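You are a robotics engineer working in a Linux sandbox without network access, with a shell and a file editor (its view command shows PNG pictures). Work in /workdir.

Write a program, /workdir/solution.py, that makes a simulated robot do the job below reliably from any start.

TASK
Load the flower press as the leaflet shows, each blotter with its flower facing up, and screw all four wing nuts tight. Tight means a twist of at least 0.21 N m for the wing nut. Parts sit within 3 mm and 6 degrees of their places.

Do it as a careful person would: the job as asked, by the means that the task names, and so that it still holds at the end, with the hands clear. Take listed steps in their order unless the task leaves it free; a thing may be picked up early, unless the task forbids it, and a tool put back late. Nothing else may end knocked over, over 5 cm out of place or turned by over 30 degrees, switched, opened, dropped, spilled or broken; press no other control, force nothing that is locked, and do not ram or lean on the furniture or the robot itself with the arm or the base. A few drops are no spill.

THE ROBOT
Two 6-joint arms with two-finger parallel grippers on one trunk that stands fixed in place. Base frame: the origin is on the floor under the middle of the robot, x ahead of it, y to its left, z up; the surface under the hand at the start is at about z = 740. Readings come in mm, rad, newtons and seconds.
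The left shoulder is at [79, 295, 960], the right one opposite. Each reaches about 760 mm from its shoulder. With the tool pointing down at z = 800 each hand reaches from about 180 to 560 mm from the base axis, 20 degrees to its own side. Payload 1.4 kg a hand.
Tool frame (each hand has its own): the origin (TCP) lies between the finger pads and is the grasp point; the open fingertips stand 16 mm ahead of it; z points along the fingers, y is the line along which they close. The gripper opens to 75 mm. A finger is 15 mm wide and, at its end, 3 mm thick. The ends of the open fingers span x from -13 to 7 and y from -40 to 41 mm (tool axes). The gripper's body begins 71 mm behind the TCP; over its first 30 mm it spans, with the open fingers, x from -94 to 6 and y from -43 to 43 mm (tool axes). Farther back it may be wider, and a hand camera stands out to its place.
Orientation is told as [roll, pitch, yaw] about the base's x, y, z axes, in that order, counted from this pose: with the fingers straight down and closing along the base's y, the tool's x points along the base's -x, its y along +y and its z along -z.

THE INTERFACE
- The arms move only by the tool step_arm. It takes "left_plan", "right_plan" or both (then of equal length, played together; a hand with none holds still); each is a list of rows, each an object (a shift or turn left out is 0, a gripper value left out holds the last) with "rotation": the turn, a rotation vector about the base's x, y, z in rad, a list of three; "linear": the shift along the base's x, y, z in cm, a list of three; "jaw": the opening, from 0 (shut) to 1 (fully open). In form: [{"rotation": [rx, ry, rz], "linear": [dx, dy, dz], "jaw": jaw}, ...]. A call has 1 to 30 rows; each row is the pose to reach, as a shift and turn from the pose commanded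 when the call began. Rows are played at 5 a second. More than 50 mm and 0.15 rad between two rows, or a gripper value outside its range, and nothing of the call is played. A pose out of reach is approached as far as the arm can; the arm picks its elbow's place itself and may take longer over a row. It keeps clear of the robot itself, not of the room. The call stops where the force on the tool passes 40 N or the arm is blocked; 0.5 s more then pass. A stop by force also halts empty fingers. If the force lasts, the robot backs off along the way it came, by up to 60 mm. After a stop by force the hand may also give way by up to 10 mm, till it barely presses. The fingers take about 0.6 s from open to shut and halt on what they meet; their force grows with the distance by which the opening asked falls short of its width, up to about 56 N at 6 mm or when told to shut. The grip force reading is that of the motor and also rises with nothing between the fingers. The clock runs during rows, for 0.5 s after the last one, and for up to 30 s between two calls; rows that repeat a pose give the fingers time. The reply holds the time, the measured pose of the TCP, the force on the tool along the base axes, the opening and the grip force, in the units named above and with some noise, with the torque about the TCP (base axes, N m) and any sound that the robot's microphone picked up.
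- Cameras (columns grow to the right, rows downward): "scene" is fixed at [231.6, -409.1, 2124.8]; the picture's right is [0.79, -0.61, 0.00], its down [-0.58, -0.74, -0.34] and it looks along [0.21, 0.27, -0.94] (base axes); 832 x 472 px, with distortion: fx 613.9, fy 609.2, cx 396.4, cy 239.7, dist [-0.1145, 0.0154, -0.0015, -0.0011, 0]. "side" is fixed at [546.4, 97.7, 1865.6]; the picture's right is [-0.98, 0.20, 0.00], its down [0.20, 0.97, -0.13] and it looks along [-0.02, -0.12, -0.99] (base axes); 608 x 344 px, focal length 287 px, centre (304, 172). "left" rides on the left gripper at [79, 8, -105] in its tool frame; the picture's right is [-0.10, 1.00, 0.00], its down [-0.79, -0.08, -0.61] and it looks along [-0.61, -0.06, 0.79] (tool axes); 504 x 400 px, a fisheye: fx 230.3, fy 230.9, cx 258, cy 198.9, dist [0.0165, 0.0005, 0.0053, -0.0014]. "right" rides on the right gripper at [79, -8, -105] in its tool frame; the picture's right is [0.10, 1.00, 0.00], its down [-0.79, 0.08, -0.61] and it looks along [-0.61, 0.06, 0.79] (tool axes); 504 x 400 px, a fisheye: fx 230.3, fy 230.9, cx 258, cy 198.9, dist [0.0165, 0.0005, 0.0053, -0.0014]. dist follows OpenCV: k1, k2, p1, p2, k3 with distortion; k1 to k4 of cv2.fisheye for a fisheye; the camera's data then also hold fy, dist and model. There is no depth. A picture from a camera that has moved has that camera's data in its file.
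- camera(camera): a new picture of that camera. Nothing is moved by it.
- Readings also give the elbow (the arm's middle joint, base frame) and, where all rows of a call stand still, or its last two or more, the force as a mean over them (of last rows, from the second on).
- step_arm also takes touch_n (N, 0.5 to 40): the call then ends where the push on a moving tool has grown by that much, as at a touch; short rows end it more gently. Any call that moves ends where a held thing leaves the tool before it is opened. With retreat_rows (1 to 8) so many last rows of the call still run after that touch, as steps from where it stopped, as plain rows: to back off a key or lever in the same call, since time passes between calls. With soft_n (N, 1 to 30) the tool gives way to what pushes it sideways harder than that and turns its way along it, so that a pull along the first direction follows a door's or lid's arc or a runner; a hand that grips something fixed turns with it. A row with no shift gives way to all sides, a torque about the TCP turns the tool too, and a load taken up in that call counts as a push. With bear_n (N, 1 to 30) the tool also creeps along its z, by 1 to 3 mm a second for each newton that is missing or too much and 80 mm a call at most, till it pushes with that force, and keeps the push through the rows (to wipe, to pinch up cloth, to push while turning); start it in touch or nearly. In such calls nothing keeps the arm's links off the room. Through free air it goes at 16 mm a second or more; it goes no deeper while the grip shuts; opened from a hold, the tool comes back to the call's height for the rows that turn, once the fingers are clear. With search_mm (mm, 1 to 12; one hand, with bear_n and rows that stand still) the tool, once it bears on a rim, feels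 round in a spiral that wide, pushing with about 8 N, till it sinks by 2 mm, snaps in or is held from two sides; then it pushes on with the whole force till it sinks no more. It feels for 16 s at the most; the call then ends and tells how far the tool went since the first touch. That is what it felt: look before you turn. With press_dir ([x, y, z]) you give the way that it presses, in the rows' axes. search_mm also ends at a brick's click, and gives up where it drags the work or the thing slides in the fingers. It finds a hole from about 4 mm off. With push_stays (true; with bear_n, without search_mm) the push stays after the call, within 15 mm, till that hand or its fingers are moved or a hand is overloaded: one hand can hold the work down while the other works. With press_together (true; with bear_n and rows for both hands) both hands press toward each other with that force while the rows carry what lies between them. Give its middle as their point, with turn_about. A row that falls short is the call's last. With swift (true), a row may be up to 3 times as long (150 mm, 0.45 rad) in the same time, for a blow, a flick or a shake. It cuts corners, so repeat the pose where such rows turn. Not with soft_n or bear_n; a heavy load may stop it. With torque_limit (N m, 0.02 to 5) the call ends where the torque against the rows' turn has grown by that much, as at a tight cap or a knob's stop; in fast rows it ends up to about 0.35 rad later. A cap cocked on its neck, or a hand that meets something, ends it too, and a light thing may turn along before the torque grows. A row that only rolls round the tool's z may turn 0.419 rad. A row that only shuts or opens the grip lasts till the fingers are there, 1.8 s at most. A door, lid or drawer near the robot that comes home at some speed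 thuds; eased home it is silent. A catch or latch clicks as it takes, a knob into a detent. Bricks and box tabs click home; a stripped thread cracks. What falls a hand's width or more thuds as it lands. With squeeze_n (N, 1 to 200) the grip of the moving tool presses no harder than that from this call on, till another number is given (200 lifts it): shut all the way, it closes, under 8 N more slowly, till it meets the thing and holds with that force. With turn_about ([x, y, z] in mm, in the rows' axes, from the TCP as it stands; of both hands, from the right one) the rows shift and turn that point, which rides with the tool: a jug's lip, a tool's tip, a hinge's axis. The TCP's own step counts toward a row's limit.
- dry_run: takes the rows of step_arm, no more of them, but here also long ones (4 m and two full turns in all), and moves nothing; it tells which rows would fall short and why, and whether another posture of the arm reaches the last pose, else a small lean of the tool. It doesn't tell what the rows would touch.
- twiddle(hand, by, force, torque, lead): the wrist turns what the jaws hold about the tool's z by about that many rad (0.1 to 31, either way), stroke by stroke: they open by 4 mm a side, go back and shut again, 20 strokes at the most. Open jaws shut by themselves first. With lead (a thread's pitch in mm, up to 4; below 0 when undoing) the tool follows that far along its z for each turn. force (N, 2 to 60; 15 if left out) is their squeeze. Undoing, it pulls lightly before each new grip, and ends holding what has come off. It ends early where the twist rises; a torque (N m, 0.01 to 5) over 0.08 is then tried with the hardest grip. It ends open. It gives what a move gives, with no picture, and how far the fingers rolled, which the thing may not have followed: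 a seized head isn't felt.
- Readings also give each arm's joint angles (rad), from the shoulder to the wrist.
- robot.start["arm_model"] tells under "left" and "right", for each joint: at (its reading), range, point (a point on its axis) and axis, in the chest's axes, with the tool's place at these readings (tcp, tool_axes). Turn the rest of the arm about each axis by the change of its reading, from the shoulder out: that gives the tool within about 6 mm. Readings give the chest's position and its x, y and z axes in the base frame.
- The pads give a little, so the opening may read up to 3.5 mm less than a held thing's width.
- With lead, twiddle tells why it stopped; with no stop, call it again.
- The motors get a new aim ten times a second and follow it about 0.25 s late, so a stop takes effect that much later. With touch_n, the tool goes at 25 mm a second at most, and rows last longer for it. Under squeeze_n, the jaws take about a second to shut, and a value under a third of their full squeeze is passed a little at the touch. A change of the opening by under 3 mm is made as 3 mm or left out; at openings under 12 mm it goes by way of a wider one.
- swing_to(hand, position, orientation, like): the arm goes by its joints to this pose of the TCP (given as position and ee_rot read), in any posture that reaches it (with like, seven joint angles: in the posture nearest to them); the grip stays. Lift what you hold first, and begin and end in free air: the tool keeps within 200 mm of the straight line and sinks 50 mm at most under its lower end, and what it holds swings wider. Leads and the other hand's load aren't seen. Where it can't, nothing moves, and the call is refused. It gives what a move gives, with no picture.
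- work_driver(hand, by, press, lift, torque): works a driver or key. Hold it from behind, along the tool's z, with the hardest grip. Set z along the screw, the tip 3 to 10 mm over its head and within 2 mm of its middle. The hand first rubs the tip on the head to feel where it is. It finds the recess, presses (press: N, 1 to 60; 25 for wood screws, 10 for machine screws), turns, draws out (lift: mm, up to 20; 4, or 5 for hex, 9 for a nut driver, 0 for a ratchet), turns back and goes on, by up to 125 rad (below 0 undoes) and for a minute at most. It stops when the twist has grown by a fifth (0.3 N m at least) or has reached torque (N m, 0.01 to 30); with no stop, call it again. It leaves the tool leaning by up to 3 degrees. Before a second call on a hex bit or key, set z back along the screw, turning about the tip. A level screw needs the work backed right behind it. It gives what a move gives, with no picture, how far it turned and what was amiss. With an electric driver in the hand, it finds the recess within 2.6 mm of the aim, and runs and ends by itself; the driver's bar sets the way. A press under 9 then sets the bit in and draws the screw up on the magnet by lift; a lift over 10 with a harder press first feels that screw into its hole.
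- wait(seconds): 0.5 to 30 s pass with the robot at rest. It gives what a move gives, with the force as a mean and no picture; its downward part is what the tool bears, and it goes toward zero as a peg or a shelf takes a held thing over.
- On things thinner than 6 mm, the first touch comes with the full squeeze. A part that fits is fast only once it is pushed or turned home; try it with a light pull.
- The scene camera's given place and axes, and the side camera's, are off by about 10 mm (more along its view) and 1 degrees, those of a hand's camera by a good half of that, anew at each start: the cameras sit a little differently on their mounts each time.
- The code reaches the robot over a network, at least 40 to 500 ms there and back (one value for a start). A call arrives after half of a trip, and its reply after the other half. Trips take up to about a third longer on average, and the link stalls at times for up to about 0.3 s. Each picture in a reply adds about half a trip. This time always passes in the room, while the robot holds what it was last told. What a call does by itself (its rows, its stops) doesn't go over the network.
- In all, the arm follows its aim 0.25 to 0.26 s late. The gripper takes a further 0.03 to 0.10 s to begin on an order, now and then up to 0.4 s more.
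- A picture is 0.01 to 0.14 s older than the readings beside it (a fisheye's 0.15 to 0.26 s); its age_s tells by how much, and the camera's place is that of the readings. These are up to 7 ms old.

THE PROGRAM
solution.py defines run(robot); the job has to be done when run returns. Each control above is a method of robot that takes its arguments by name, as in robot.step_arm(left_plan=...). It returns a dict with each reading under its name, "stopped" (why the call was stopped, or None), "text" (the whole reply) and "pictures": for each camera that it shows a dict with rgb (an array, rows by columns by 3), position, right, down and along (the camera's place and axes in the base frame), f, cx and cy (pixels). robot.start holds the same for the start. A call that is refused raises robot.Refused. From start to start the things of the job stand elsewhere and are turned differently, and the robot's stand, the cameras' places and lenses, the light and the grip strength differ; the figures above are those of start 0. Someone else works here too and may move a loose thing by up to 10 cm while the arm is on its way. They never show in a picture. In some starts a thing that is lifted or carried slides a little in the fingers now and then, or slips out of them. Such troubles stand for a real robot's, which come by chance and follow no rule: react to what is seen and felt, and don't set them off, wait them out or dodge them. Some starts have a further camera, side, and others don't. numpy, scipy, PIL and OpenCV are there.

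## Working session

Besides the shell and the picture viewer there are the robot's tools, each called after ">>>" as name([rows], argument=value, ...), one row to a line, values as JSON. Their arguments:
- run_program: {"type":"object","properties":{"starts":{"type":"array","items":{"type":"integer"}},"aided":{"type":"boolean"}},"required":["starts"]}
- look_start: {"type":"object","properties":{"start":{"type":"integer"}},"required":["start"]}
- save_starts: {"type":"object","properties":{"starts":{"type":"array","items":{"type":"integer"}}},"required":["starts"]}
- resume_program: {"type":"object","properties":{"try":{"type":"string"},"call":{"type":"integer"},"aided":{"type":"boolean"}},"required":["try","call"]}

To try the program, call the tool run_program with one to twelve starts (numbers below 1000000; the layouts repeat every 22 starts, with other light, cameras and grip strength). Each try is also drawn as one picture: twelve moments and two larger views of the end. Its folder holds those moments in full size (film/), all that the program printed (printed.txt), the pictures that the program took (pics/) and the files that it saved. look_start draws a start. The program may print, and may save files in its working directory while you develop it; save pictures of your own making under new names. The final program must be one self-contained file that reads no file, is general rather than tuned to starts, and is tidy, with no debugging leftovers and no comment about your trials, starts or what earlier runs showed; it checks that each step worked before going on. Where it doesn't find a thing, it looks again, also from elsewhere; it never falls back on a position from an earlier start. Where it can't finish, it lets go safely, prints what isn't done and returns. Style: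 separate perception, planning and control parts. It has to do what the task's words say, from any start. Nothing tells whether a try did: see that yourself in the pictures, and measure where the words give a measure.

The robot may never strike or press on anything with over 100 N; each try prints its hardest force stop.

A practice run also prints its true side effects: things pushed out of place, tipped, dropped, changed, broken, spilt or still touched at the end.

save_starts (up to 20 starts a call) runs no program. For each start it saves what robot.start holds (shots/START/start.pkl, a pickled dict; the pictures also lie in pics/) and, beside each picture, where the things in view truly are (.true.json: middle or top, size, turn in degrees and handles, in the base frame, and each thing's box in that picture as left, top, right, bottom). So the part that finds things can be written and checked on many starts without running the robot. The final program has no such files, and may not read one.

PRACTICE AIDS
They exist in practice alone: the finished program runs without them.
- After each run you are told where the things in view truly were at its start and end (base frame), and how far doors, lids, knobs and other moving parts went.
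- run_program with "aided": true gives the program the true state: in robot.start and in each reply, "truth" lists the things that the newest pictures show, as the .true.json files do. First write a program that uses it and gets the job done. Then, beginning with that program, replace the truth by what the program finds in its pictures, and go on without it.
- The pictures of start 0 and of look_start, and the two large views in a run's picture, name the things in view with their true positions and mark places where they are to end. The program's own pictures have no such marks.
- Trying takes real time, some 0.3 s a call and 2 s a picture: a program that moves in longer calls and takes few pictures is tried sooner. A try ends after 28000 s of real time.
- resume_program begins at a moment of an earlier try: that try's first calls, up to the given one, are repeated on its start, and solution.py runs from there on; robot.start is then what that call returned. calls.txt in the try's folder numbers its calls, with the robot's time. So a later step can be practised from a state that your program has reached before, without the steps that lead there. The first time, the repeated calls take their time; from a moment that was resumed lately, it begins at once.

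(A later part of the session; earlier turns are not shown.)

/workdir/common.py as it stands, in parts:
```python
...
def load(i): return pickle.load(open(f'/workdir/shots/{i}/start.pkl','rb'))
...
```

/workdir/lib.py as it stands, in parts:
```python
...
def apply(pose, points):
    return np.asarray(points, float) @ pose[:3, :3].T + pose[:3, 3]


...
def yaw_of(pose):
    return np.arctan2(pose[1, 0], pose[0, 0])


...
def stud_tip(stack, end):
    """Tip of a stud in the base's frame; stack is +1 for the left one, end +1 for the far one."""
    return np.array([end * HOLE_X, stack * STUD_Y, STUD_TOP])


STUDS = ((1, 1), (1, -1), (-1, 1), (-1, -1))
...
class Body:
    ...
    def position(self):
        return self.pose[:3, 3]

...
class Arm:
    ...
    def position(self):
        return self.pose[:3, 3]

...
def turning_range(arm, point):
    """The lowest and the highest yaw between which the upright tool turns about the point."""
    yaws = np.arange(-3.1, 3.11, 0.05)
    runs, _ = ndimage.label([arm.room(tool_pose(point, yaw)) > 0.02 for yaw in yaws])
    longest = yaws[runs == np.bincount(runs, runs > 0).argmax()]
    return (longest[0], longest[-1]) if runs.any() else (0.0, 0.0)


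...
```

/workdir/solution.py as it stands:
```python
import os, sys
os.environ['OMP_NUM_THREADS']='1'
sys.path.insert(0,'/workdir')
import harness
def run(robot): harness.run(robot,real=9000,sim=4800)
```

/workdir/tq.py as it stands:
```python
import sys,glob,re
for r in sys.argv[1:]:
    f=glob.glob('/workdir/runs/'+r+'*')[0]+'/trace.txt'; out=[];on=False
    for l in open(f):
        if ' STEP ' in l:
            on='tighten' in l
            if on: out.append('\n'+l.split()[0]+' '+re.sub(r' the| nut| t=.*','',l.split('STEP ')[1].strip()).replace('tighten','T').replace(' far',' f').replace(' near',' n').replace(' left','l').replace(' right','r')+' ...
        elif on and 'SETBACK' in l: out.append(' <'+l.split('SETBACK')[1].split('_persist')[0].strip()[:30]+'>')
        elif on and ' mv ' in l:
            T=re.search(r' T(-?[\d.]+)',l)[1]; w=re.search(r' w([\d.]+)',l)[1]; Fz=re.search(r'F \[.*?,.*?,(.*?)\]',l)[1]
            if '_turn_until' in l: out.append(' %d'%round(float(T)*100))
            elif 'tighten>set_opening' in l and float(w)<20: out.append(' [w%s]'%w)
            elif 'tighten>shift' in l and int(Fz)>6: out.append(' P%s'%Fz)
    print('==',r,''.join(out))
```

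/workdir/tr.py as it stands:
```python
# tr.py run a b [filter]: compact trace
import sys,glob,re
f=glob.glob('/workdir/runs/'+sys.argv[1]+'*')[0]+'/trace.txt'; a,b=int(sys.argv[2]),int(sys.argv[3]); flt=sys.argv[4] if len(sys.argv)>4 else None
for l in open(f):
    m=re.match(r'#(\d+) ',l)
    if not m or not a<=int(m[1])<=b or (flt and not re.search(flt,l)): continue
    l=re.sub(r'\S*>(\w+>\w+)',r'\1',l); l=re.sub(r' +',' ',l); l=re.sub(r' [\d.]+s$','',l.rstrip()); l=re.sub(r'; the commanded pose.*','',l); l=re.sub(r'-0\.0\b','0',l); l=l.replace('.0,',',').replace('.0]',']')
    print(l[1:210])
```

```bash
cd /workdir; sed -n 1548,1620p runs/035_start113/trace.txt | sed 's/_persist>_return_base>//' | cut -c1-420; cat runs/035_start113/printed.txt | tail -5
```

```text
#1308 STEP slide the press back t=2234 real=5811 cpu=154
#1309    mv l 10 [320.8,21.8,862.8] w20.2 F [2,-3,0] T0.04 slide_base>travel>move
#1310 look l slide_base | bas0.64 pur0.21 nut0.48 inn1.3/0.6 A68 0.2s
#1311    mv l 7 [320.4,23.5,832.8] w20.2 F [0,-2,0] T0.04 slide_base>descend
#1311    desc l from 31 miss [-0.7,-0.4,0.7,0.3,-0.0,-0.1] used [-1.4,0.6,-1.1] lag [-0.7,0.9,-1.7]
#1312 look l slide_base | bas0.67 pur0.45 inn0.7/0.4 A71 0.2s
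#1313    mv l 8 [320.8,22.9,801.6] w20.2 F [0,-0,0] T0.03 slide_base>settle>descend
#1313    desc l from 33 miss [-0.1,-0.9,1.4,0.2,-0.2,0.0] used [-0.7,0.9,-1.7] lag [-0.6,1.9,-3.1]
#1314    mv l 2 [320.6,23.3,800.6] w35.0 F [1,0,1] T0.01 slide_base>set_opening
#1315    mv l 16 [356.5,31.8,800.0] w35.3 F [-5,1,0] T-0.05 slide_base>move
#1316 look l slide_base | bas0.56 pur0.46 was0.46 nut0.47 | held [-16.2,0.8,62.3] inn1.9/4.1 A64 0.2s
#1317    mv l 15 [425.1,32.6,800.2] w35.3 F [-5,-0,1] T-0.03 slide_base>move
#1318 look l slide_base | bas0.55 pur0.49 nut0.47 | held [-17.6,0.6,61.7] inn0.3/1.5 A66 0.2s
#1319    mv l 11 [474.1,31.8,800.4] w35.3 F [-5,2,0] T-0.09 slide_base>move
#1320 look l slide_base | bas0.56 boa0.46 | held [-18.1,0.4,61.5] inn0.1/0.5 A66 0.2s
#1321    mv l 7 [490.7,33.6,800.5] w35.3 F [-5,-0,1] T0.01 slide_base
#1322    mv l 8 [490.7,33.6,800.5] w35.3 F [-4,-0,2] T0.03 slide_base !! None ["row 1 (row 1: the arm can't take that pose from this posture; short by 3.0 mm and 0.017 rad)"]
#1323    mv l 3 [490.8,33.6,800.5] w35.3 F [-3,0,1] T-0.02 slide_base>_find_command
#1323 SETBACK the left hand doesn't reach where it is to go slide_base
#1324    mv l 2 [512.1,34.7,797.6] w20.3 F [2,-2,-0] T0.02 slide_base>set_opening
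#1325    mv l 9 [511.5,35.5,809.4] w20.3 F [5,-4,-2] T0.00 slide_base>shift !! None ["row 2 (row 2: the arm can't take that pose from this posture; short by 12.0 mm and 0.0 rad)"]
#1326    mv l 3 [511.2,35.5,808.8] w20.3 F [1,-1,-1] T0.02 slide_base>shift>_find_command
#1326 SETBACK the left hand doesn't reach where it is to go slide_base>shift
#1327    mv l 4 [511.2,35.5,808.8] w20.3 F [1,-1,-1] T-0.01 _persist>free_hands>_withdraw
#1328    mv l 2 [512.4,35.8,809.9] w30.4 F [-2,-0,0] T0.00 _persist>free_hands>_withdraw>set_opening
#1329    mv l 8 [503.2,41.7,861.7] w30.4 F [-0,0,-1] T0.00 _persist>free_hands>_withdraw>rise>move
#1330    mv l 4 [518.7,38.6,868.2] w20.3 F [0,1,-0] T0.01 slide_base>travel>move
#1331 look l slide_base | bas0.25 boa0.49 was0.08 nut0.00 was0.18 nut0.00 was0.49 nut0.03 was0.15 nut0.00 inn0.0/0.0 a39a40a39b 1.3s
#1332 look l slide_base | bas0.25 boa0.48 was0.07 nut0.00 was0.15 nut0.01 was0.48 nut0.02 was0.12 nut0.00 inn0.0/0.0 a39a40a39b 1.3s
#1332 SETBACK the base isn't where it should be slide_base
#1333    mv l 8 [488.7,55.7,923.8] w75.0 F [-1,0,-1] T0.02 find>look_at>travel>move
#1334 look l find>look_at |  inn1.1/0.1 T 0.5s
#1335    mv l 7 [476.5,21.1,925.6] w75.0 F [-2,2,-0] T-0.02 find>look_at>travel>move
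#1336 look l find>look_at +blue[507,-12,771] +base[507,32,740] +nut[448,-11,804] +pink[508,76,771] +felt[506,-12,776] +felt[507,76,766] +nut[566,75,804] +washer[564,-13,796] +washer[450,77,796] +washer[448,-11,796] +nut[450,77,804] +felt[507,-12,766] +nut[564,-13,804] +board[507,75,789] +yellow[508,76,781] +purple[507,-11,781] +board[506,-13,789] +washer[565,75,796] +felt[509,76,776] | bas0.51 pur0.46 boa0.21 nut0.48
#1337    mv l 8 [492.4,32.3,871.2] w19.7 F [-2,2,0] T0.00 slide_base>travel>move
#1338 look l slide_base | bas0.60 boa0.41 nut0.44 inn0.7/0.2 A69 0.2s
#1339    mv l 7 [489.7,35.5,830.3] w19.7 F [4,-2,-1] T0.00 slide_base>descend
#1339    desc l from 38 miss [0.9,3.3,-2.6,0.2,-0.5,0.3] used [-0.7,1.5,-2.6] lag [-1.7,-1.7,0.0]
#1340 look l slide_base | bas0.60 boa0.49 boa0.47 inn0.8/0.1 A70 0.2s
#1341    mv l 8 [490.9,32.4,806.6] w19.7 F [1,0,1] T0.01 slide_base>settle>descend
#1341    desc l from 29 miss [2.2,0.3,5.3,-0.3,-0.5,0.2] used [-1.7,-1.7,0.0] lag [-3.8,-1.8,-5.2]
#1342    mv l 8 [489.8,32.1,804.9] w19.7 F [-0,0,0] T-0.04 slide_base>settle>descend
#1342    desc l from 5 miss [1.3,0.3,3.6,-0.2,-0.3,0.2] used [-3.0,-1.7,-3.1] lag [-4.2,-1.9,-6.7]
#1343    mv l 8 [488.3,32.3,802.1] w19.7 F [1,-0,-0] T-0.04 slide_base>settle>descend
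#1343    desc l from 4 miss [-0.1,0.7,0.8,-0.1,-0.1,0.1] used [-3.7,-1.8,-5.3] lag [-3.6,-2.5,-6.1]
#1344    mv l 2 [488.3,31.8,801.9] w35.5 F [-4,2,0] T-0.05 slide_base>set_opening
#1345    mv l 6 [490.2,33.8,802.2] w35.5 F [-4,2,-2] T-0.06 slide_base>move
#1346 look l slide_base | bas0.60 | held [-13.3,0.4,64.6] inn1.1/1.4 A69 0.2s
#1347    mv l 5 [490.7,33.9,802.4] w35.6 F [-6,2,-1] T-0.02 slide_base
#1348    mv l 6 [490.1,33.7,802.6] w35.6 F [1,-2,-0] T-0.05 slide_base
#1349    mv l 2 [491.5,33.1,805.5] w19.6 F [-2,1,-0] T-0.02 slide_base>set_opening
#1350    mv l 9 [491.3,34.8,853.7] w19.6 F [-3,2,1] T-0.01 slide_base>shift !! None ["row 5 (row 5: the arm can't take that pose from this posture; short by 13.0 mm and 0.0 rad)"]
#1351    mv l 3 [491.3,34.7,854.0] w19.6 F [-1,0,0] T-0.04 slide_base>shift>_find_command
#1351 SETBACK the left hand doesn't reach where it is to go slide_base>shift
#1352    mv l 4 [489.3,37.9,859.5] w19.6 F [2,-1,0] T0.04 slide_base>travel>move
#1353 look l slide_base | bas0.62 boa0.41 inn1.4/0.1 A71 0.2s
#1354    mv l 7 [485.6,33.3,827.2] w19.6 F [0,-0,-0] T0.01 slide_base>descend
#1354    desc l from 26 miss [-2.2,1.6,-6.3,0.4,0.7,0.0] used [-3.7,-2.2,-5.7] lag [-1.3,-3.5,0.6]
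#1355 look l slide_base | bas0.61 boa0.41 inn0.5/0.1 A71 0.2s
#1356    mv l 7 [487.3,31.3,802.3] w19.6 F [-2,2,-0] T-0.04 slide_base>settle>descend
#1356    desc l from 26 miss [-0.2,-0.5,1.2,0.2,0.1,-0.0] used [-1.3,-3.5,0.6] lag [-1.2,-3.1,-0.5]
#1357    mv l 2 [487.7,31.2,802.1] w35.4 F [1,-0,2] T-0.04 slide_base>set_opening
#1358    mv l 6 [489.3,33.5,802.0] w35.5 F [-4,2,-1] T-0.13 slide_base>move
#1359 look l slide_base | bas0.59 pur0.50 | held [-13.2,0.2,64.8] inn0.8/1.0 A69 0.2s
#1360    mv l 5 [490.2,33.6,801.8] w35.5 F [-5,3,1] T-0.08 slide_base
#1361    mv l 5 [489.4,33.8,801.9] w35.5 F [3,-2,2] T-0.10 slide_base
#1362    mv l 2 [488.8,34.0,802.4] w19.4 F [-2,2,0] T-0.05 slide_base>set_opening
#1363    mv l 9 [489.3,35.9,851.3] w19.4 F [-4,2,0] T-0.02 slide_base>shift !! None ["row 5 (row 5: the arm can't take that pose from this posture; short by 7.0 mm and 0.0 rad)"]
#1364    mv l 3 [489.5,35.9,851.7] w19.4 F [-1,0,0] T-0.03 slide_base>shift>_find_command
#1364 SETBACK the left hand doesn't reach where it is to go slide_base>shift
#1365    mv l 4 [487.8,37.0,862.5] w19.4 F [-0,-1,-0] T-0.06 slide_base>travel>move
#1366 look l slide_base | bas0.63 boa0.43 inn3.1/0.4 A71 0.2s
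#1367    mv l 7 [487.3,29.7,836.7] w19.4 F [-1,0,0] T0.00 slide_base>descend
While trying to slide the press back: the left hand doesn't reach where it is to go.
While trying to slide the press back: the left hand doesn't reach where it is to go.
While trying to slide the press back: the left hand doesn't reach where it is to go.
Not done: slide the press back.
calls 1654 clock 2721 real 7630
```

```bash
cd /workdir; python tq.py 035_start113 | cut -c1-1500; python tq.py 035_start131 | cut -c1-1500
```

```text
== 035_start113 
#925 T fl: [w11.8] 11 18 10 8 2 -1 11 25 P12 18 20 26 26 32 35 38
#959 T nl: [w11.8] 11 11 13 14 7 2 [w11.8] 15 16 P19 1 [w11.8] 13 12 4 -4 [w11.8] 17 14 P24 -5 [w11.8] 16 11 10 6 4 [w11.8] 13 9 4 <the nut doesn't come tight> [w11.8] 14 13 8 [w11.8] 14 8 [w11.8] 11 12 4 [w11.8] 14 8 3 6 10 22 P28 26 30 30 33 32 34 42
#1134 T fr: [w11.8] 10 4 13 11 10 8 8 8 10 17 12 25 P10 22 27 31 25 24 29 26 30 35 35
#1180 T nr: [w11.8] 9 7 10 13 12 10 4 -1 4 15 22 P15 22 22 26 28 31 36 37
#1216 reT fl: [w11.8] 16 12 6 1 7 28 P14 43
#1238 reT nl: [w11.8] 17 11 7 0 6 26 P18 39
#1259 reT fr: [w11.8] 14 14 7 1 10 15 21 P12 36 42
#1284 reT nr: [w11.8] 15 7 6 3 13 26 P16 37 40
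== 035_start131 
#976 T fl: [w11.6] 14 14 13 15 7 3 -1 12 17 22 P15 24 26 35 34
#1008 T nl: [w11.6] 8 5 9 17 17 P18 12 0 4 18 17 21 24 24 35 31 [w11.6] 16 7 9 -2 5 [w11.6] 18 10 9 0 10 [w11.6] 15 13 6 2 -1 [w11.6] 14 11 6 -2 2 [w11.6] 9 5 -4 -9 4 <the nut doesn't come tight> [w11.6] 14 5 3 -1 6 21 P18 [w11.6] 17 12 5 1 3 26 P21 [w11.6] 15 9 8 6 2 [w11.6] 20 P24 6 3 -2 [w11.6] 15 10 5 1 8 25 P28 [w11.6] 19 12 P28 6 -2 12 34 <the nut doesn't come tight> [w11.6] 18 12 12 5 1 [w11.6] 15 13 9 3 3 [w11.6] 17 7 6 4 10 [w11.6] 17 8 6 3 5 [w11.6] 15 15 5 5 4 [w11.6] 12 10 7 1 7 <the nut doesn't come tight> [w11.6] 2 0 -1 -8 2 [w11.6] -3 -5 -8 -10 -3 [w11.6] 20 P22 4 3 -3 16 33 [w11.6] 15 10 6 0 6 [w11.6] 16 9 7 2 6 [w11.6] 11 14 2 -1 0 <the nut doesn't come tight> [w11.6] 14 14 6 0 13 [w11.6] 14 7 8 1 [w11.6] 18 12 -1 1 [w11.6] 12 12 6 -2 9 [w11.6] 10 9 5 0 [w11.6] 8 0 -2 -7 <the nut doesn't come tight> [w11.6] 13 10 8 2 17 [w11.6] -5 -5 -8 -19 [w11.6] 17 13 P22 6 1 18 [w11.6] 20 P24 9 2 -1 15 [w11.6] 14 13 5 -1 4 [w11.6] 14 13 7 2 5 <the nut doesn't come tight> [w11.6] 15 13 6 2 7 [w11.6] 5 1 -1 -10 0 [w11.6] 16 9 5 3 10 [w11.6] 14 11 7 5 8 [w11.6] 14 16 P25 2 4 14 [w11.6] 5 -1 -4 -6 -3 <the nut doesn't come tight> [w11.6] 18 9 5 0 10 [w11.6] -3 -7 -11 -2 11 [w11.6] 7 10 4 0 -2 24 P25 [w11.6] 7 4 0 -6 -2 [w11.6] 13 13 5 2 6 [w11.6] 19 10 7 1 7 <the nut doesn't come tight> [w11.6] 17 14 P18 2 -3 10 [w11.6] 8 0 -4 -7 18 [w11.6] 15 11 8 0 11 [w11.6] -1 -8 -16 -12 13 [w11.6] 17 10 3 3 3 25 P28 [w11.6] 14 10 -1 1 10 <the nut doesn't come tight>
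```

```bash
cd /workdir; cat > q1.py <<'E'
import pickle,sys,glob
sys.path.insert(0,'/workdir')
import harness
from lib import *
for run in sorted(glob.glob('runs/035_start*')):
    st=[l for l in open(run+'/trace.txt') if 'STEP tighten the near left' in l]
    n=int(st[0].split()[0][1:])
    _,job=pickle.load(open(run+'/c/%04d.pkl'%n,'rb'))
    sc=job.scene
    print(run[-8:],sc.base.position.round(),round(yaw_of(sc.base.pose),2))
    for stud in STUDS:
        p=apply(sc.base.pose,stud_tip(*stud))
        print('   ',stud,p.round(),[(n,np.round(turning_range(a,p),2).tolist()) for n,a in sc.arms.items()])
E
OMP_NUM_THREADS=1 python q1.py
```

```text
start110 [340.   5. 740.] 0.0
    (1, 1) [398.  49. 808.] [('left', [-2.7, 1.45]), ('right', [-1.3, 0.15])]
    (1, -1) [282.  49. 808.] [('left', [-2.15, 1.3]), ('right', [-1.1, 2.15])]
    (-1, 1) [398. -39. 808.] [('left', [-2.85, 1.3]), ('right', [-1.45, 2.75])]
    (-1, -1) [282. -39. 808.] [('left', [-2.15, 1.1]), ('right', [-1.25, 2.15])]
start111 [336. -42. 740.] 0.0
    (1, 1) [394.   2. 808.] [('left', [-2.8, 1.35]), ('right', [-1.35, 2.85])]
    (1, -1) [278.   2. 808.] [('left', [-2.0, 1.2]), ('right', [-1.15, 2.15])]
    (-1, 1) [394. -86. 808.] [('left', [0.5, 1.25]), ('right', [-1.55, 2.7])]
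    (-1, -1) [278. -86. 808.] [('left', [-2.0, 1.05]), ('right', [-1.35, 2.15])]
start112 [333.   7. 740.] 0.01
    (1, 1) [391.  51. 808.] [('left', [-2.75, 1.45]), ('right', [-1.25, 0.4])]
    (1, -1) [275.  50. 808.] [('left', [-2.1, 1.25]), ('right', [-1.1, 2.0])]
    (-1, 1) [392. -37. 808.] [('left', [-2.85, 1.3]), ('right', [-1.4, 2.8])]
    (-1, -1) [276. -38. 808.] [('left', [-2.1, 1.1]), ('right', [-1.25, 2.05])]
start113 [334.   4. 740.] 0.03
    (1, 1) [390.  50. 808.] [('left', [-2.75, 1.45]), ('right', [-1.25, 2.9])]
    (1, -1) [274.  46. 808.] [('left', [-2.1, 1.25]), ('right', [-1.05, 2.0])]
    (-1, 1) [393. -38. 808.] [('left', [-2.85, 1.3]), ('right', [-1.4, 2.8])]
    (-1, -1) [277. -42. 808.] [('left', [-2.15, 1.1]), ('right', [-1.2, 2.05])]
start114 [333.   2. 740.] -0.01
    (1, 1) [392.  45. 808.] [('left', [-2.75, 1.45]), ('right', [1.4, 2.9])]
    (1, -1) [276.  46. 808.] [('left', [-1.9, 1.25]), ('right', [-1.05, 2.3])]
    (-1, 1) [391. -43. 808.] [('left', [-2.9, 1.3]), ('right', [-1.4, 2.75])]
    (-1, -1) [275. -42. 808.] [('left', [-1.85, 1.1]), ('right', [-1.2, 2.2])]
start119 [322.  -6. 740.] -0.09
    (1, 1) [384.  32. 808.] [('left', [-2.8, 1.4]), ('right', [-1.3, 2.85])]
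    (1, -1) [269.  43. 808.] [('left', [-1.8, 1.2]), ('right', [-1.1, 2.1])]
    (-1, 1) [376. -55. 808.] [('left', [-2.95, 1.25]), ('right', [-1.45, 2.7])]
    (-1, -1) [260. -44. 808.] [('left', [-1.65, 1.05]), ('right', [-1.25, 1.9])]
start121 [332. 123. 740.] 0.01
    (1, 1) [389. 168. 808.] [('left', [-2.45, 1.75]), ('right', [0.0, 0.0])]
    (1, -1) [273. 167. 808.] [('left', [-1.9, 1.6]), ('right', [-0.95, -0.3])]
    (-1, 1) [390.  80. 808.] [('left', [-2.65, 1.5]), ('right', [-1.25, -0.4])]
    (-1, -1) [274.  79. 808.] [('left', [-1.9, 1.35]), ('right', [-1.05, 2.05])]
start123 [341. -10. 740.] 0.04
    (1, 1) [397.  37. 808.] [('left', [-2.75, 1.45]), ('right', [-1.3, 0.35])]
    (1, -1) [281.  32. 808.] [('left', [-2.0, 1.25]), ('right', [-1.15, 2.3])]
    (-1, 1) [400. -51. 808.] [('left', [-0.15, 1.3]), ('right', [-1.5, 2.7])]
    (-1, -1) [284. -56. 808.] [('left', [-2.05, 1.1]), ('right', [-1.3, 2.4])]
start124 [342.   2. 740.] 0.0
    (1, 1) [400.  46. 808.] [('left', [-2.7, 1.45]), ('right', [-1.3, 0.5])]
    (1, -1) [284.  46. 808.] [('left', [-2.3, 1.3]), ('right', [-1.1, 2.1])]
    (-1, 1) [400. -42. 808.] [('left', [-0.0, 1.3]), ('right', [-1.45, 2.75])]
    (-1, -1) [284. -42. 808.] [('left', [-2.35, 1.15]), ('right', [-1.25, 2.1])]
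start125 [331.   2. 740.] 0.01
    (1, 1) [389.  46. 808.] [('left', [-2.8, 1.4]), ('right', [-1.3, 0.3])]
    (1, -1) [273.  45. 808.] [('left', [-1.9, 1.2]), ('right', [-1.1, 2.15])]
    (-1, 1) [390. -42. 808.] [('left', [-2.9, 1.25]), ('right', [-1.45, 2.75])]
    (-1, -1) [274. -43. 808.] [('left', [-1.85, 1.05]), ('right', [-1.25, 2.1])]
start126 [331.   6. 740.] 0.05
    (1, 1) [387.  53. 808.] [('left', [-2.75, 1.45]), ('right', [-1.25, 0.3])]
    (1, -1) [271.  47. 808.] [('left', [-1.95, 1.25]), ('right', [-1.1, 2.0])]
    (-1, 1) [391. -35. 808.] [('left', [-2.9, 1.3]), ('right', [-1.4, 2.8])]
    (-1, -1) [275. -41. 808.] [('left', [-2.0, 1.1]), ('right', [-1.25, 2.05])]
start131 [333.   8. 740.] 0.01
    (1, 1) [391.  52. 808.] [('left', [-2.7, 1.45]), ('right', [-1.25, 0.25])]
    (1, -1) [275.  51. 808.] [('left', [-1.95, 1.25]), ('right', [-1.05, 2.15])]
    (-1, 1) [392. -36. 808.] [('left', [-2.85, 1.3]), ('right', [-1.4, 2.8])]
    (-1, -1) [276. -37. 808.] [('left', [-1.95, 1.1]), ('right', [-1.25, 2.15])]
```

```bash
cd /workdir; cat > q2.py <<'E'
import pickle,sys,glob
sys.path.insert(0,'/workdir')
import harness
from lib import *
for run in ['runs/035_start131','runs/035_start121','runs/035_start124']:
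    st=[l for l in open(run+'/trace.txt') if 'STEP tighten the near left' in l]
    n=int(st[0].split()[0][1:])
    _,job=pickle.load(open(run+'/c/%04d.pkl'%n,'rb'))
    sc=job.scene
    print(run)
    xs=(265,275,285,295,305,315,330,380,390,400,410,420,430,440)
    print('     ',' '.join('%9d'%x for x in xs))
    for y in (0,44,88,130,170,220):
        row=[]
        for x in xs:
            rs=[turning_range(a,np.array([x,y,808.])) for a in sc.arms.values()]
            yaws=np.arange(0,np.pi,0.05)
            tr=np.max([h-(h-yaws)%np.pi-l for l,h in rs],axis=0)
            row.append('%4.1f/%4.1f'%(max(np.ptp(r) for r in rs),tr.min()))
        print('%5d'%y,' '.join(row))
E
OMP_NUM_THREADS=1 python q2.py; cat src/p1_model.py | head -80
```

```text
runs/035_start131
            265       275       285       295       305       315       330       380       390       400       410       420       430       440
    0  3.1/ 0.7  3.3/ 1.0  3.6/ 1.5  4.2/ 2.4  4.2/ 2.5  4.2/ 2.5  4.2/ 2.5  4.2/ 2.5  4.2/ 2.5  4.2/ 2.5  4.1/ 2.4  4.2/ 2.4  4.2/ 2.4  1.5/-0.3
   44  3.0/ 0.7  3.2/ 1.0  3.5/ 1.5  4.2/ 2.4  4.2/ 2.5  4.2/ 2.5  4.2/ 2.6  4.2/ 2.5  4.2/ 1.1  4.1/ 1.0  4.1/ 1.0  4.2/ 1.1  4.1/ 1.0  4.1/ 1.0
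   88  3.2/ 0.7  3.3/ 1.0  3.6/ 1.5  4.2/ 2.5  4.2/ 2.5  4.2/ 2.6  4.2/ 2.6  4.2/ 1.1  4.2/ 1.1  4.2/ 1.1  4.1/ 1.0  4.1/ 1.0  4.2/ 1.1  4.2/ 1.1
  130  3.3/ 0.2  3.5/ 0.4  3.7/ 0.6  4.2/ 1.1  4.2/ 1.1  4.2/ 1.1  4.2/ 1.1  4.2/ 1.1  4.2/ 1.1  4.2/ 1.1  4.2/ 1.1  4.1/ 1.0  4.2/ 1.1  4.2/ 1.1
  170  3.4/ 0.3  3.6/ 0.5  3.9/ 0.8  4.3/ 1.2  4.2/ 1.1  4.2/ 1.1  4.2/ 1.1  4.2/ 1.1  4.2/ 1.1  4.2/ 1.1  4.2/ 1.1  4.2/ 1.1  4.1/ 1.0  4.2/ 1.1
  220  3.7/ 0.6  3.8/ 0.7  4.2/ 1.1  4.3/ 1.2  4.3/ 1.2  4.3/ 1.2  4.2/ 1.1  4.2/ 1.1  4.2/ 1.1  4.2/ 1.1  4.2/ 1.1  4.2/ 1.1  4.2/ 1.1  4.2/ 1.1
runs/035_start121
            265       275       285       295       305       315       330       380       390       400       410       420       430       440
    0  3.0/ 0.6  3.2/ 0.8  3.4/ 1.2  4.2/ 2.2  4.2/ 2.5  4.2/ 2.5  4.2/ 2.6  4.2/ 2.5  4.2/ 2.5  4.2/ 2.5  4.2/ 2.4  4.2/ 2.4  4.1/ 1.0  1.8/-0.3
   44  3.0/ 0.6  3.1/ 0.8  3.4/ 1.2  4.2/ 2.3  4.2/ 2.5  4.2/ 2.6  4.2/ 2.6  4.2/ 2.5  4.1/ 1.0  4.1/ 1.0  4.1/ 1.0  4.2/ 1.1  4.1/ 1.0  4.1/ 1.0
   88  3.1/ 0.6  3.2/ 0.8  3.4/ 1.2  4.2/ 2.3  4.2/ 2.5  4.2/ 2.6  4.2/ 2.6  4.1/ 1.0  4.2/ 1.1  4.1/ 1.0  4.1/ 1.0  4.1/ 1.0  4.2/ 1.1  4.1/ 1.0
  130  3.2/ 0.1  3.4/ 0.3  3.6/ 0.5  3.8/ 0.7  4.2/ 1.1  4.2/ 1.1  4.2/ 1.1  4.2/ 1.1  4.2/ 1.1  4.2/ 1.1  4.1/ 1.0  4.1/ 1.0  4.1/ 1.0  4.2/ 1.1
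  170  3.3/ 0.2  3.5/ 0.4  3.7/ 0.6  4.0/ 0.9  4.2/ 1.1  4.2/ 1.1  4.2/ 1.1  4.2/ 1.1  4.2/ 1.1  4.2/ 1.1  4.2/ 1.1  4.1/ 1.0  4.1/ 1.0  4.2/ 1.1
  220  3.5/ 0.4  3.7/ 0.6  3.9/ 0.8  4.2/ 1.1  4.3/ 1.2  4.3/ 1.2  4.2/ 1.1  4.2/ 1.1  4.2/ 1.1  4.2/ 1.1  4.2/ 1.1  4.2/ 1.1  4.2/ 1.1  4.2/ 1.1
runs/035_start124
            265       275       285       295       305       315       330       380       390       400       410       420       430       440
    0  3.0/ 0.6  3.3/ 0.9  3.5/ 1.4  4.2/ 2.3  4.2/ 2.5  4.2/ 2.5  4.2/ 2.6  4.2/ 2.5  4.1/ 2.5  4.1/ 2.4  4.1/ 2.4  4.1/ 2.4  4.1/ 1.0  4.1/ 1.0
   44  3.1/ 0.6  3.3/ 0.9  3.6/ 1.3  4.2/ 2.2  4.2/ 2.5  4.2/ 2.5  4.2/ 2.6  4.1/ 2.5  4.1/ 2.5  4.1/ 1.0  4.1/ 1.0  4.1/ 1.0  4.1/ 1.0  4.1/ 1.0
   88  3.2/ 0.6  3.4/ 0.9  3.7/ 1.3  4.2/ 2.1  4.2/ 2.5  4.2/ 2.6  4.2/ 2.6  4.2/ 1.1  4.1/ 1.0  4.1/ 1.0  4.1/ 1.0  4.2/ 1.1  4.1/ 1.0  4.1/ 1.0
  130  3.4/ 0.6  3.5/ 0.4  3.7/ 0.6  4.2/ 1.1  4.2/ 1.1  4.2/ 1.1  4.2/ 1.1  4.2/ 1.1  4.2/ 1.1  4.1/ 1.0  4.1/ 1.0  4.1/ 1.0  4.2/ 1.1  4.1/ 1.0
  170  3.4/ 0.3  3.7/ 0.6  3.9/ 0.8  4.2/ 1.1  4.2/ 1.1  4.2/ 1.1  4.2/ 1.1  4.2/ 1.1  4.2/ 1.1  4.2/ 1.1  4.1/ 1.0  4.1/ 1.0  4.2/ 1.1  4.2/ 1.1
  220  3.6/ 0.5  3.8/ 0.7  4.0/ 0.9  4.3/ 1.2  4.3/ 1.2  4.2/ 1.1  4.2/ 1.1  4.2/ 1.1  4.2/ 1.1  4.2/ 1.1  4.2/ 1.1  4.2/ 1.1  4.2/ 1.1  4.1/ 1.0
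# ======================================================================================
# The kit and the hand: shapes, colours and the leaflet's recipe
# ======================================================================================

# The layers from the bottom up, for the left and for the right stack.
LAYERS = (("felt", "felt"), ("pink", "blue"), ("felt", "felt"), ("yellow", "purple"), ("board", "board"))
PLATES = ("felt", "board", "yellow", "pink", "purple", "blue")
BRASS = ("washer", "nut")
INVENTORY = ("tray", "tray", "base") + sum(LAYERS, ()) + BRASS * 4

TABLE_Z = 740.0
PLATE_LENGTH, PLATE_WIDTH, HOLE_X, HOLE_RADIUS = 140.0, 46.0, 58.0, 3.6
THICKNESS = {"felt": 6.0, "board": 12.0, "yellow": 4.0, "pink": 4.0, "purple": 4.0, "blue": 4.0, "washer": 2.0}
BASE_LENGTH, BASE_WIDTH, BASE_HEIGHT = 160.0, 150.0, 22.0
STUD_Y, STUD_RADIUS, STUD_TOP = 44.0, 2.9, 68.0
WASHER_RADIUS, WASHER_BORE = 9.0, 3.5
HUB_RADIUS, HUB_HEIGHT, NUT_BORE, WING_THICKNESS, WING_TIP_Z = 6.4, 8.0, 3.0, 2.8, 4.0
WING_OUTLINE = np.array([(5.5, -5.5), (10.5, -3.5), (14.3, 0.0), (15.5, 4.0), (14.7, 8.0), (9.2, 8.0), (5.5, 1.5)])
NUT_REST_LEANS = (0.0, 1.57, 2.13)
TRAY_X, TRAY_Y, TRAY_RIM, TRAY_FLOOR, TRAY_HEIGHT, TRAY_REST = 80.0, 187.5, 5.0, 5.0, 9.0, 13.0
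# The table stands between two walls. Hands and joints go so far beyond a tray's middle, or the robot's while that isn't known.
ROOM_PAST_TRAY, LEAST_SIDE_ROOM = 272.0, 440.0
SMALL_PARTS_Y, PLATE_SEATS_Y, RISER_X = -162.5, -107.5 + 66.0 * np.arange(5), 35.0
PEGS_X = {"washer": (-20.0, 20.0), "nut": (-60.0, 60.0)}

# Colours as multiples of the table's, which cancels the light and the camera's cast.
COLOURS = {"felt": (0.70, 0.80, 1.02), "board": (0.67, 0.54, 0.51), "yellow": (1.10, 1.17, 0.99),
           "pink": (1.05, 0.96, 1.33), "purple": (0.86, 0.86, 1.47), "blue": (0.78, 1.04, 1.57),
           "wood": (1.05, 1.01, 0.99), "lining": (0.27, 0.38, 0.42), "steel": (0.66, 0.72, 0.89),
           "hub": (0.72, 0.56, 0.30), "finger": (0.22, 0.24, 0.27)}

# A finger at levels along the tool's z: x of its back, and its thickness. Its front is flat.
FINGER_Z = np.array([16.0, 13.0, 8.0, 0.0, -10.0, -20.0, -30.0, -40.0, -50.0, -60.0, -70.0])
FINGER_BACK = np.array([-5.8, -8.3, -13.1, -19.2, -25.4, -31.9, -38.2, -45.9, -52.0, -58.0, -64.0])
FINGER_THICKNESS = np.array([2.6, 3.3, 4.1, 5.5, 7.2, 11.1, 15.3, 19.5, 23.5, 25.4, 26.0])
FINGER_FRONT, FINGER_TIP, FULL_OPENING = 6.8, 16.0, 75.0
# The fingertips touch a little beyond the end of the outline that the camera sees.
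FINGER_REACH = 18.3


def finger_at(levels):
    """The x of a finger's back, and its thickness, at these levels."""
    return tuple(np.interp(-levels, -FINGER_Z, values) for values in (FINGER_BACK, FINGER_THICKNESS))


def hand_boxes(opening):
    """Boxes, in the tool frame, that enclose the fingers and the gripper's body."""
    boxes = [box((-94, 7), (-52, 52), (-160, -68))]
    for side, level in itertools.product((-1, 1), range(len(FINGER_Z) - 1)):
        inner = side * opening / 2
        boxes.append(box((FINGER_BACK[level + 1], FINGER_FRONT), (inner, inner + side * FINGER_THICKNESS[level + 1]),
                         FINGER_Z[level:level + 2]))
    return np.array(boxes)


class Edges:
    """Points on the borders of level faces, each with the way out of its face."""

    def __init__(self, points, outward, colour, needs_wall=False):
        self.points, self.outward = np.asarray(points, float), np.asarray(outward, float)
        self.colour, self.needs_wall = colour, needs_wall

    @classmethod
    def rectangle(cls, half_x, half_y, z, colour, sense=1, step=4.0, **options):
        points, outward = [], []
        for axis, (reach, span) in enumerate([(half_x, half_y), (half_y, half_x)]):
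            for side, along in itertools.product((-1, 1), np.linspace(2.5 - span, span - 2.5, int(2 * span / step))):
                points.append([side * reach, along, z] if axis == 0 else [along, side * reach, z])
                outward.append(np.eye(3)[axis] * side * sense)
        return cls(points, outward, colour, **options)

    @classmethod
    def circle(cls, x, z, radius, colour, sense=1, count=12):
        angles = np.arange(count) * 2 * np.pi / count
        ring = np.stack([np.cos(angles), np.sin(angles), 0 * angles], 1)
        return cls(ring * radius + [x, 0, z], ring * sense, colour)


def stud_tip(stack, end):
    """Tip of a stud in the base's frame; stack is +1 for the left one, end +1 for the far one."""
```

View /workdir/runs/035_start124/film.png

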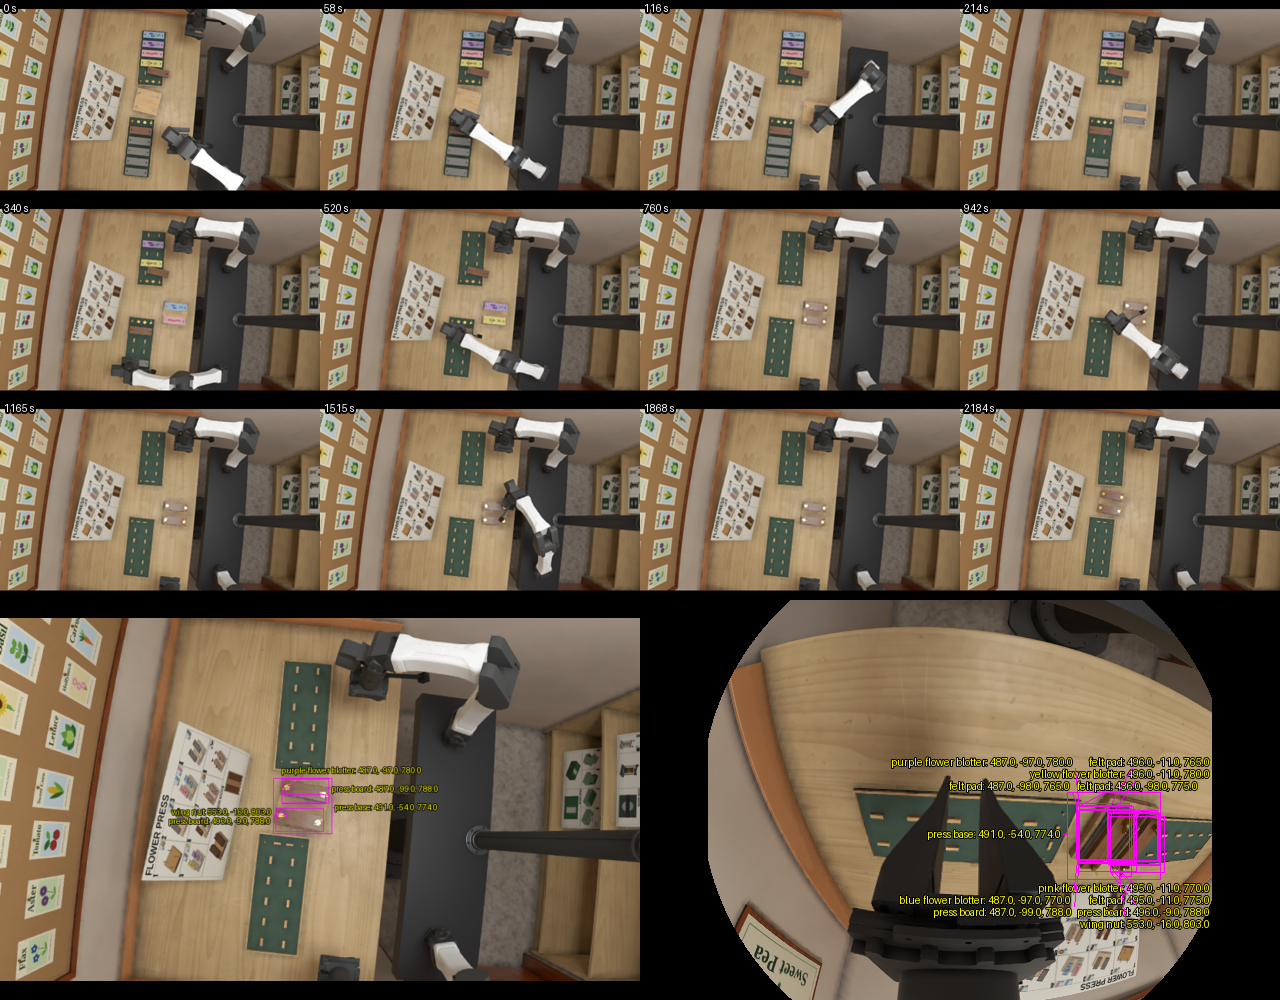

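```bash
cd /workdir; for s in 110 111 112 113 114 119 121 123 124 125 126 131; do echo == $s; grep -h "SETBACK" runs/035_start$s/trace.txt | grep -v "_return_base\|come tight" | sed 's/_persist>//' | cut -c1-130; grep -h -i "leant\|crack\|blocked\|thud" runs/035_start$s/trace.txt | cut -c1-260| head -5; done
```

```text
== 110
#733 SETBACK the right hand stopped in row 2 (right hand): the held thing left the tool _load>_set_aside>pick>set_opening
#758 SETBACK the right hand stopped in row 5 (right hand): the held thing left the tool _load>_set_aside>put_down>descend
#832 SETBACK the nut has turned in the fingers _load>thread>gaps
== 111
== 112
#780 SETBACK the nut isn't where it should be _load>_set_aside>pick
#796 SETBACK the nut isn't where it should be _load>_set_aside>pick
#825 SETBACK the nut isn't where it should be _load>_set_aside>pick
#841 SETBACK the nut isn't where it should be _load>_set_aside>pick
#870 SETBACK the nut isn't where it should be _load>_set_aside>pick
#886 SETBACK the nut isn't where it should be _load>_set_aside>pick
#931 SETBACK the fingers didn't get hold of the nut _load>_set_aside>pick
#990 SETBACK the nut isn't where it should be _load>pick
== 113
#648 SETBACK the nut has turned in the fingers _load>thread>gaps
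== 114
#314 SETBACK the right hand stopped in row 5 (right hand): the held thing left the tool _load>thread>travel>move
#326 SETBACK the board isn't where it should be _load>pick
#665 SETBACK the left hand doesn't reach where it is to go _load>inspect>look_at>travel>move
== 119
#776 SETBACK the nut has turned in the fingers _load>thread>gaps
== 121
#928 SETBACK the nut has turned in the fingers _load>thread>gaps
== 123
== 124
== 125
#1572    mv l 30 [559.1,431.9,872.2] w20.0 F [0,0,-0] T0.02 _persist>_return_base>find>look_at>call>park>travel>move !! stopped in row 30 (left hand): the arm was blocked; the commanded pose is now the measured one ['stops so far: 1', 'stopped in row 30 (left 
#1573 SETBACK the left hand stopped in row 30 (left hand): the arm was blocked _persist>_return_base>find>look_at>call>park>travel>move
== 126
#802 SETBACK the nut has turned in the fingers _load>thread>gaps
#861 SETBACK the nut has turned in the fingers _load>thread>gaps
#923 SETBACK the nut has turned in the fingers _load>thread>gaps
== 131
#548 SETBACK the nut has turned in the fingers _load>thread>gaps
#570 SETBACK the nut isn't where it should be _load>pick
#602 SETBACK the fingers didn't get hold of the nut _load>_set_aside>pick
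```

```bash
cd /workdir; python tr.py 035_start125 1555 1580 | cut -c1-200; grep -n "^1572 \|^1571 " runs/035_start125/calls.txt | cut -c1-600; sed -n 1570,1574p runs/035_start125/calls.txt | cut -c1-400
```

```text
1555 mv l 7 [433.9,-10.7,835.8] w19.8 F [1,-1,-0] T-0.02 slide_base>descend
1555 desc l from 39 miss [0.6,0.5,2.5,0,-0.8,0] used [-0.8,-1.3,-2.8] lag [-1.6,-1.8,-5.2]
1556 look l _return_base>slide_base | bas0.62 boa0.46 inn0.3/0.0 A72
1557 mv l 8 [434,-11.5,803.1] w19.8 F [-0,-1,1] T0.03 settle>descend
1557 desc l from 34 miss [0.7,-0.1,1.7,-0.1,-0.4,0.1] used [-1.6,-1.8,-5.2] lag [-2.5,-1.7,-7]
1558 mv l 2 [433.3,-11.5,801.9] w35.9 F [-3,2,1] T0.03 slide_base>set_opening
1559 mv l 7 [441.1,-7.4,802.3] w35.9 F [-4,2,-0] T-0.02 slide_base>move
1560 look l _return_base>slide_base | bas0.54 pur0.48 boa0.43 boa0.40 | held [-22.3,-0.4,62.9] inn1.0/3.3 A66
1561 mv l 7 [453.3,-6.4,804.4] w35.9 F [-3,-1,0] T-0.01 _return_base>slide_base !! None ["row 4 (row 4: the arm can't take that pose from this posture; short by 6.0 mm and 0.0 rad)"]
1562 mv l 3 [453.3,-6.4,804.4] w35.9 F [-2,-0,1] T0.02 slide_base>_find_command
1562 SETBACK the left hand doesn't reach where it is to go _return_base>slide_base
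1563 mv l 2 [472.4,-8.1,802.5] w20.0 F [0,-0,-1] T0.00 slide_base>set_opening
1564 mv l 9 [472.2,-7.2,812.4] w20.0 F [2,-2,0] T-0.04 slide_base>shift !! None ["row 2 (row 2: the arm can't take that pose from this posture; short by 11.0 mm and 0.0 rad)"]
1565 mv l 3 [472.2,-7.1,812.2] w20.0 F [1,-1,0] T-0.03 shift>_find_command
1565 SETBACK the left hand doesn't reach where it is to go slide_base>shift
1566 mv l 4 [472.2,-7.1,812.2] w20.0 F [1,-0,-1] T-0.01 free_hands>_withdraw
1567 mv l 2 [472.3,-7.6,815.2] w29.9 F [0,0,-0] T-0.01 _withdraw>set_opening
1568 mv l 8 [463.9,-0.5,855.5] w29.9 F [-1,-1,-2] T0.03 rise>move
1569 mv l 4 [478.5,-7,860.1] w20.0 F [-7,5,-7] T0.01 travel>move
1570 look l _return_base>slide_base | bas0.20 boa0.31 was0.00 nut0.00 was0.00 nut0.00 was0.00 nut0.00 nut0.00 inn20.8/3.9 a5A36b
1571 look l _return_base>slide_base | tra0.50 tra0.07 bas0.21 boa0.05 boa0.29 was0.12 nut0.11 was0.00 nut0.37 nut0.12 was0.00 nut0.10 inn22.6/0.7 a6A22b
1571 SETBACK the base isn't where it should be _return_base>slide_base
1572 mv l 30 [559.1,431.9,872.2] w20.0 F [0,0,-0] T0.02 travel>move !! stopped in row 30 (left hand): the arm was blocked
1573 mv l 3 [559,432,872.1] w20.0 F [0,-0,-1] T-0.02 move>_find_command !! None ['stops so far: 1']
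1573 SETBACK the left hand stopped in row 30 (left hand): the arm was blocked travel>move
1574 mv r 25 [458.4,-30,922.8] w74.6 F [0,-0,1] T-0.02 travel>move !! None ['stops so far: 1']
1575 look r find>look_at | inn0.8/0.0 T
1576 mv r 4 [464.8,-28.9,914.4] w74.6 F [2,1,1] T-0.03 travel>move !! None ['stops so far: 1']
1577 look r find>look_at | inn0.3/0.1 T
1578 mv r 7 [396.4,-20.1,925.3] w74.6 F [2,1,-0] T-0.02 travel>move !! None ['stops so far: 1']
1579 look r find>look_at | inn0.3/0.1 T
1580 mv r 9 [522.4,-35.3,905.3] w74.6 F [-3,-1,-1] T-0.01 travel>move !! None ['stops so far: 1']
1571:1571 3007.2 s camera
1572:1572 3015.4 s step_arm
1570 3005.9 s camera
1571 3007.2 s camera
1572 3015.4 s step_arm
1573 3016.7 s step_arm
1574 3022.4 s step_arm
```

```bash
cd /workdir; python tr.py 035_start113 627 690 'PICK|look|SETBACK|PUT|set_opening' | cut -c1-200;  python tr.py 035_start126 780 803 'PICK|look|SETBACK|PUT|set_opening' | cut -c1-200
```

```text
627 PICK nut [544,175,753] lean0 L pitch0.18 along0 lift0.6 firm1.00 slack13 width31.0 ahead0 head-0.21
629 look l _load>pick | inn0.7/0.0 A79
631 look l _load>pick | inn0.5/0.0 A73
634 look l _load>pick | nut0.47 inn0.4/0.0 A64
635 mv l 2 [545.5,173,763.1] w30.7 F [-3,0,-0] T-0.02 pick>set_opening
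637 mv l 2 [543.8,172.3,789.4] w30.4 F [3,-0,-1] T-0.02 pick>set_opening
638 look l _load>pick | nut0.51 | held [-1.3,-0.1,12] inn0.3/0.0 A69
640 look l thread>gaps | bas0.68 nut0.56 | held [-1.3,0,12] rel [56.9,-44.8,106.4] lean0 true [57.8,44,63] tilt0 inn1.0/0.2 A73
642 look l thread>gaps | bas0.67 nut0.49 | held [-1.2,0,11.9] rel [57,-45.1,85.6] lean1 true [57.8,44,63] tilt0 inn0.5/0.1 A72
644 look l thread>gaps | bas0.68 nut0.52 | held [-1.2,0,11.8] rel [57.2,-44.8,80.6] lean1 true [57.8,44,63] tilt0 inn0.1/0.0 A72
646 look l thread>gaps | bas0.67 nut0.49 | held [-1.2,0,11.8] rel [57.7,-44,78.5] lean0 true [57.8,44,63] tilt0 inn0.1/0.0 A72
648 look l thread>gaps | bas0.65 nut0.53 | held [-1.2,-0.1,12.9] rel [59.3,-44.2,67.9] lean22 true [57.8,44,63] tilt0 inn0.5/0.0 A69NnNnn
648 SETBACK the nut has turned in the fingers thread>gaps
651 look l _set_down>put_down | bas0.66 pur0.04 nut0.43 | held [-1.2,-0.1,12.9] inn1.6/0.2 A66NNnNn
653 PUT nut [335.5,164.8,748.3] lean0 roll0 pitch-0.25 yaw-0.00 tilt-0.00 low740.2 tips741.9
654 mv l 2 [339.5,165.2,759.1] w42.2 F [0,-0,3] T-0.01 put_down>set_opening
657 mv l 2 [336.5,166.5,802.5] w52.2 F [0,-0,0] T0.00 _withdraw>set_opening
659 mv l 11 [337.8,163.1,830.5] w75.0 F [-1,0,1] T-0.03 travel>move
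660 look l inspect>look_at | bas0.71 pur0.09 inn0.9/0.1 A74
661 mv l 19 [340,164,828.2] w75.0 F [0,-0,0] T0.00 travel>move
662 look l inspect>look_at | bas0.55 yel0.12 pur0.12 nut0.38 inn0.5/0.1 A66
663 mv l 12 [338.5,163.1,829.4] w75.0 F [1,-2,0] T-0.02 travel>move
664 look l inspect>look_at | bas0.65 pur0.03 inn0.4/0.1 A71
664 PICK nut [333,166,748] lean1 L pitch0.12 along0 lift0.0 firm1.00 slack13 width31.0 ahead0 head0.23
666 look l _load>pick | bas0.69 pur0.04 inn0.7/0.6 A72
668 look l _load>pick | bas0.65 pur0.06 was0.41 inn0.4/0.3 A67
671 look l _load>pick | bas0.61 yel0.06 pur0.02 inn0.3/0.1 A62
672 mv l 2 [336.5,164.3,759.6] w31.0 F [0,0,0] T0.00 pick>set_opening
674 mv l 2 [333.6,166.2,789.2] w30.6 F [-0,0,-1] T0.00 pick>set_opening
675 look l _load>pick | bas0.64 pur0.05 nut0.48 was0.38 | held [0.8,-0.1,14] inn0.4/0.0 A63
677 look l thread>gaps | bas0.67 boa0.45 nut0.52 | held [0.9,-0.2,13.9] inn0.4/0.2 A71
679 look l thread>gaps | bas0.67 boa0.42 nut0.60 | held [0.9,-0.3,13.8] rel [57.5,-43.1,87.4] lean0 true [58.8,44,63] tilt0 inn0.4/0.0 A71
681 look l thread>gaps | bas0.67 boa0.44 nut0.59 | held [1,-0.3,13.7] rel [58.1,-43.7,79.6] lean0 true [58.8,44,63] tilt0 inn0.1/0.0 A71
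683 look l thread>gaps | bas0.66 boa0.41 nut0.42 | held [1,-0.2,13.7] rel [58.6,-44.2,70.4] lean0 true [58.8,44,63] tilt0 inn0.0/0.0 A67NnNnN
685 mv l 2 [391.5,-40.8,817.8] w42.6 F [-2,1,-0] T-0.01 _let_slide>set_opening
687 look l _let_slide>confirm | bas0.64 boa0.41 inn0.5/1.0 A70
690 look r run_down>_approach | bas0.62 boa0.46 inn1.1/1.8 A68
780 mv l 2 [337.5,222.5,759.5] w43.0 F [0,-1,-0] T0.02 put_down>set_opening
782 mv l 22 [351,224.1,828.7] w75.0 F [0,0,1] T0.00 travel>move
783 look l inspect>look_at | bas0.80 inn0.4/0.1 A84
784 mv l 19 [351,223.6,830.4] w75.0 F [1,0,1] T-0.01 travel>move
785 look l inspect>look_at | bas0.65 nut0.39 inn0.5/0.0 A80
786 mv l 12 [350.3,222.6,829] w75.0 F [-1,0,1] T-0.01 travel>move
787 look l inspect>look_at | bas0.66 pur0.18 nut0.35 nut0.37 nut0.46 inn0.4/0.1 A69
787 PICK nut [340,220,748] lean1 L pitch0.00 along0 lift0.0 firm1.00 slack13 width31.0 ahead0 head0.08
789 look l _load>pick | bas0.71 pur0.16 nut0.49 nut0.37 nut0.50 inn0.9/0.9 A72
791 look l _load>pick | bas0.70 pur0.07 nut0.49 nut0.38 inn0.2/0.5 A70
794 look l _load>pick | bas0.70 pur0.11 nut0.48 nut0.43 inn0.2/0.2 A67
795 mv l 2 [339,220.8,758.6] w30.9 F [-0,0,1] T-0.02 pick>set_opening
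797 mv l 2 [337.8,221.3,789.3] w30.5 F [-5,1,1] T0.02 pick>set_opening
798 look l _load>pick | bas0.70 pur0.07 nut0.54 nut0.29 | held [-1,-0.1,13.6] inn0.2/0.0 A69
800 look l thread>gaps | bas0.60 fel0.02 fel0.05 nut0.49 nut0.39 | held [-1,-0.1,13.5] rel [-56.2,-42.2,108.2] lean0 true [57.4,44.1,63] tilt0 inn1.1/0.2 A60
802 look l thread>gaps | bas0.65 fel0.04 fel0.06 nut0.59 | held [0.6,0.3,11.5] rel [-60.1,-41.8,89.1] lean46 true [57.4,44.1,63] tilt0 inn0.2/0.1 A63NnNnN
802 SETBACK the nut has turned in the fingers thread>gaps
```

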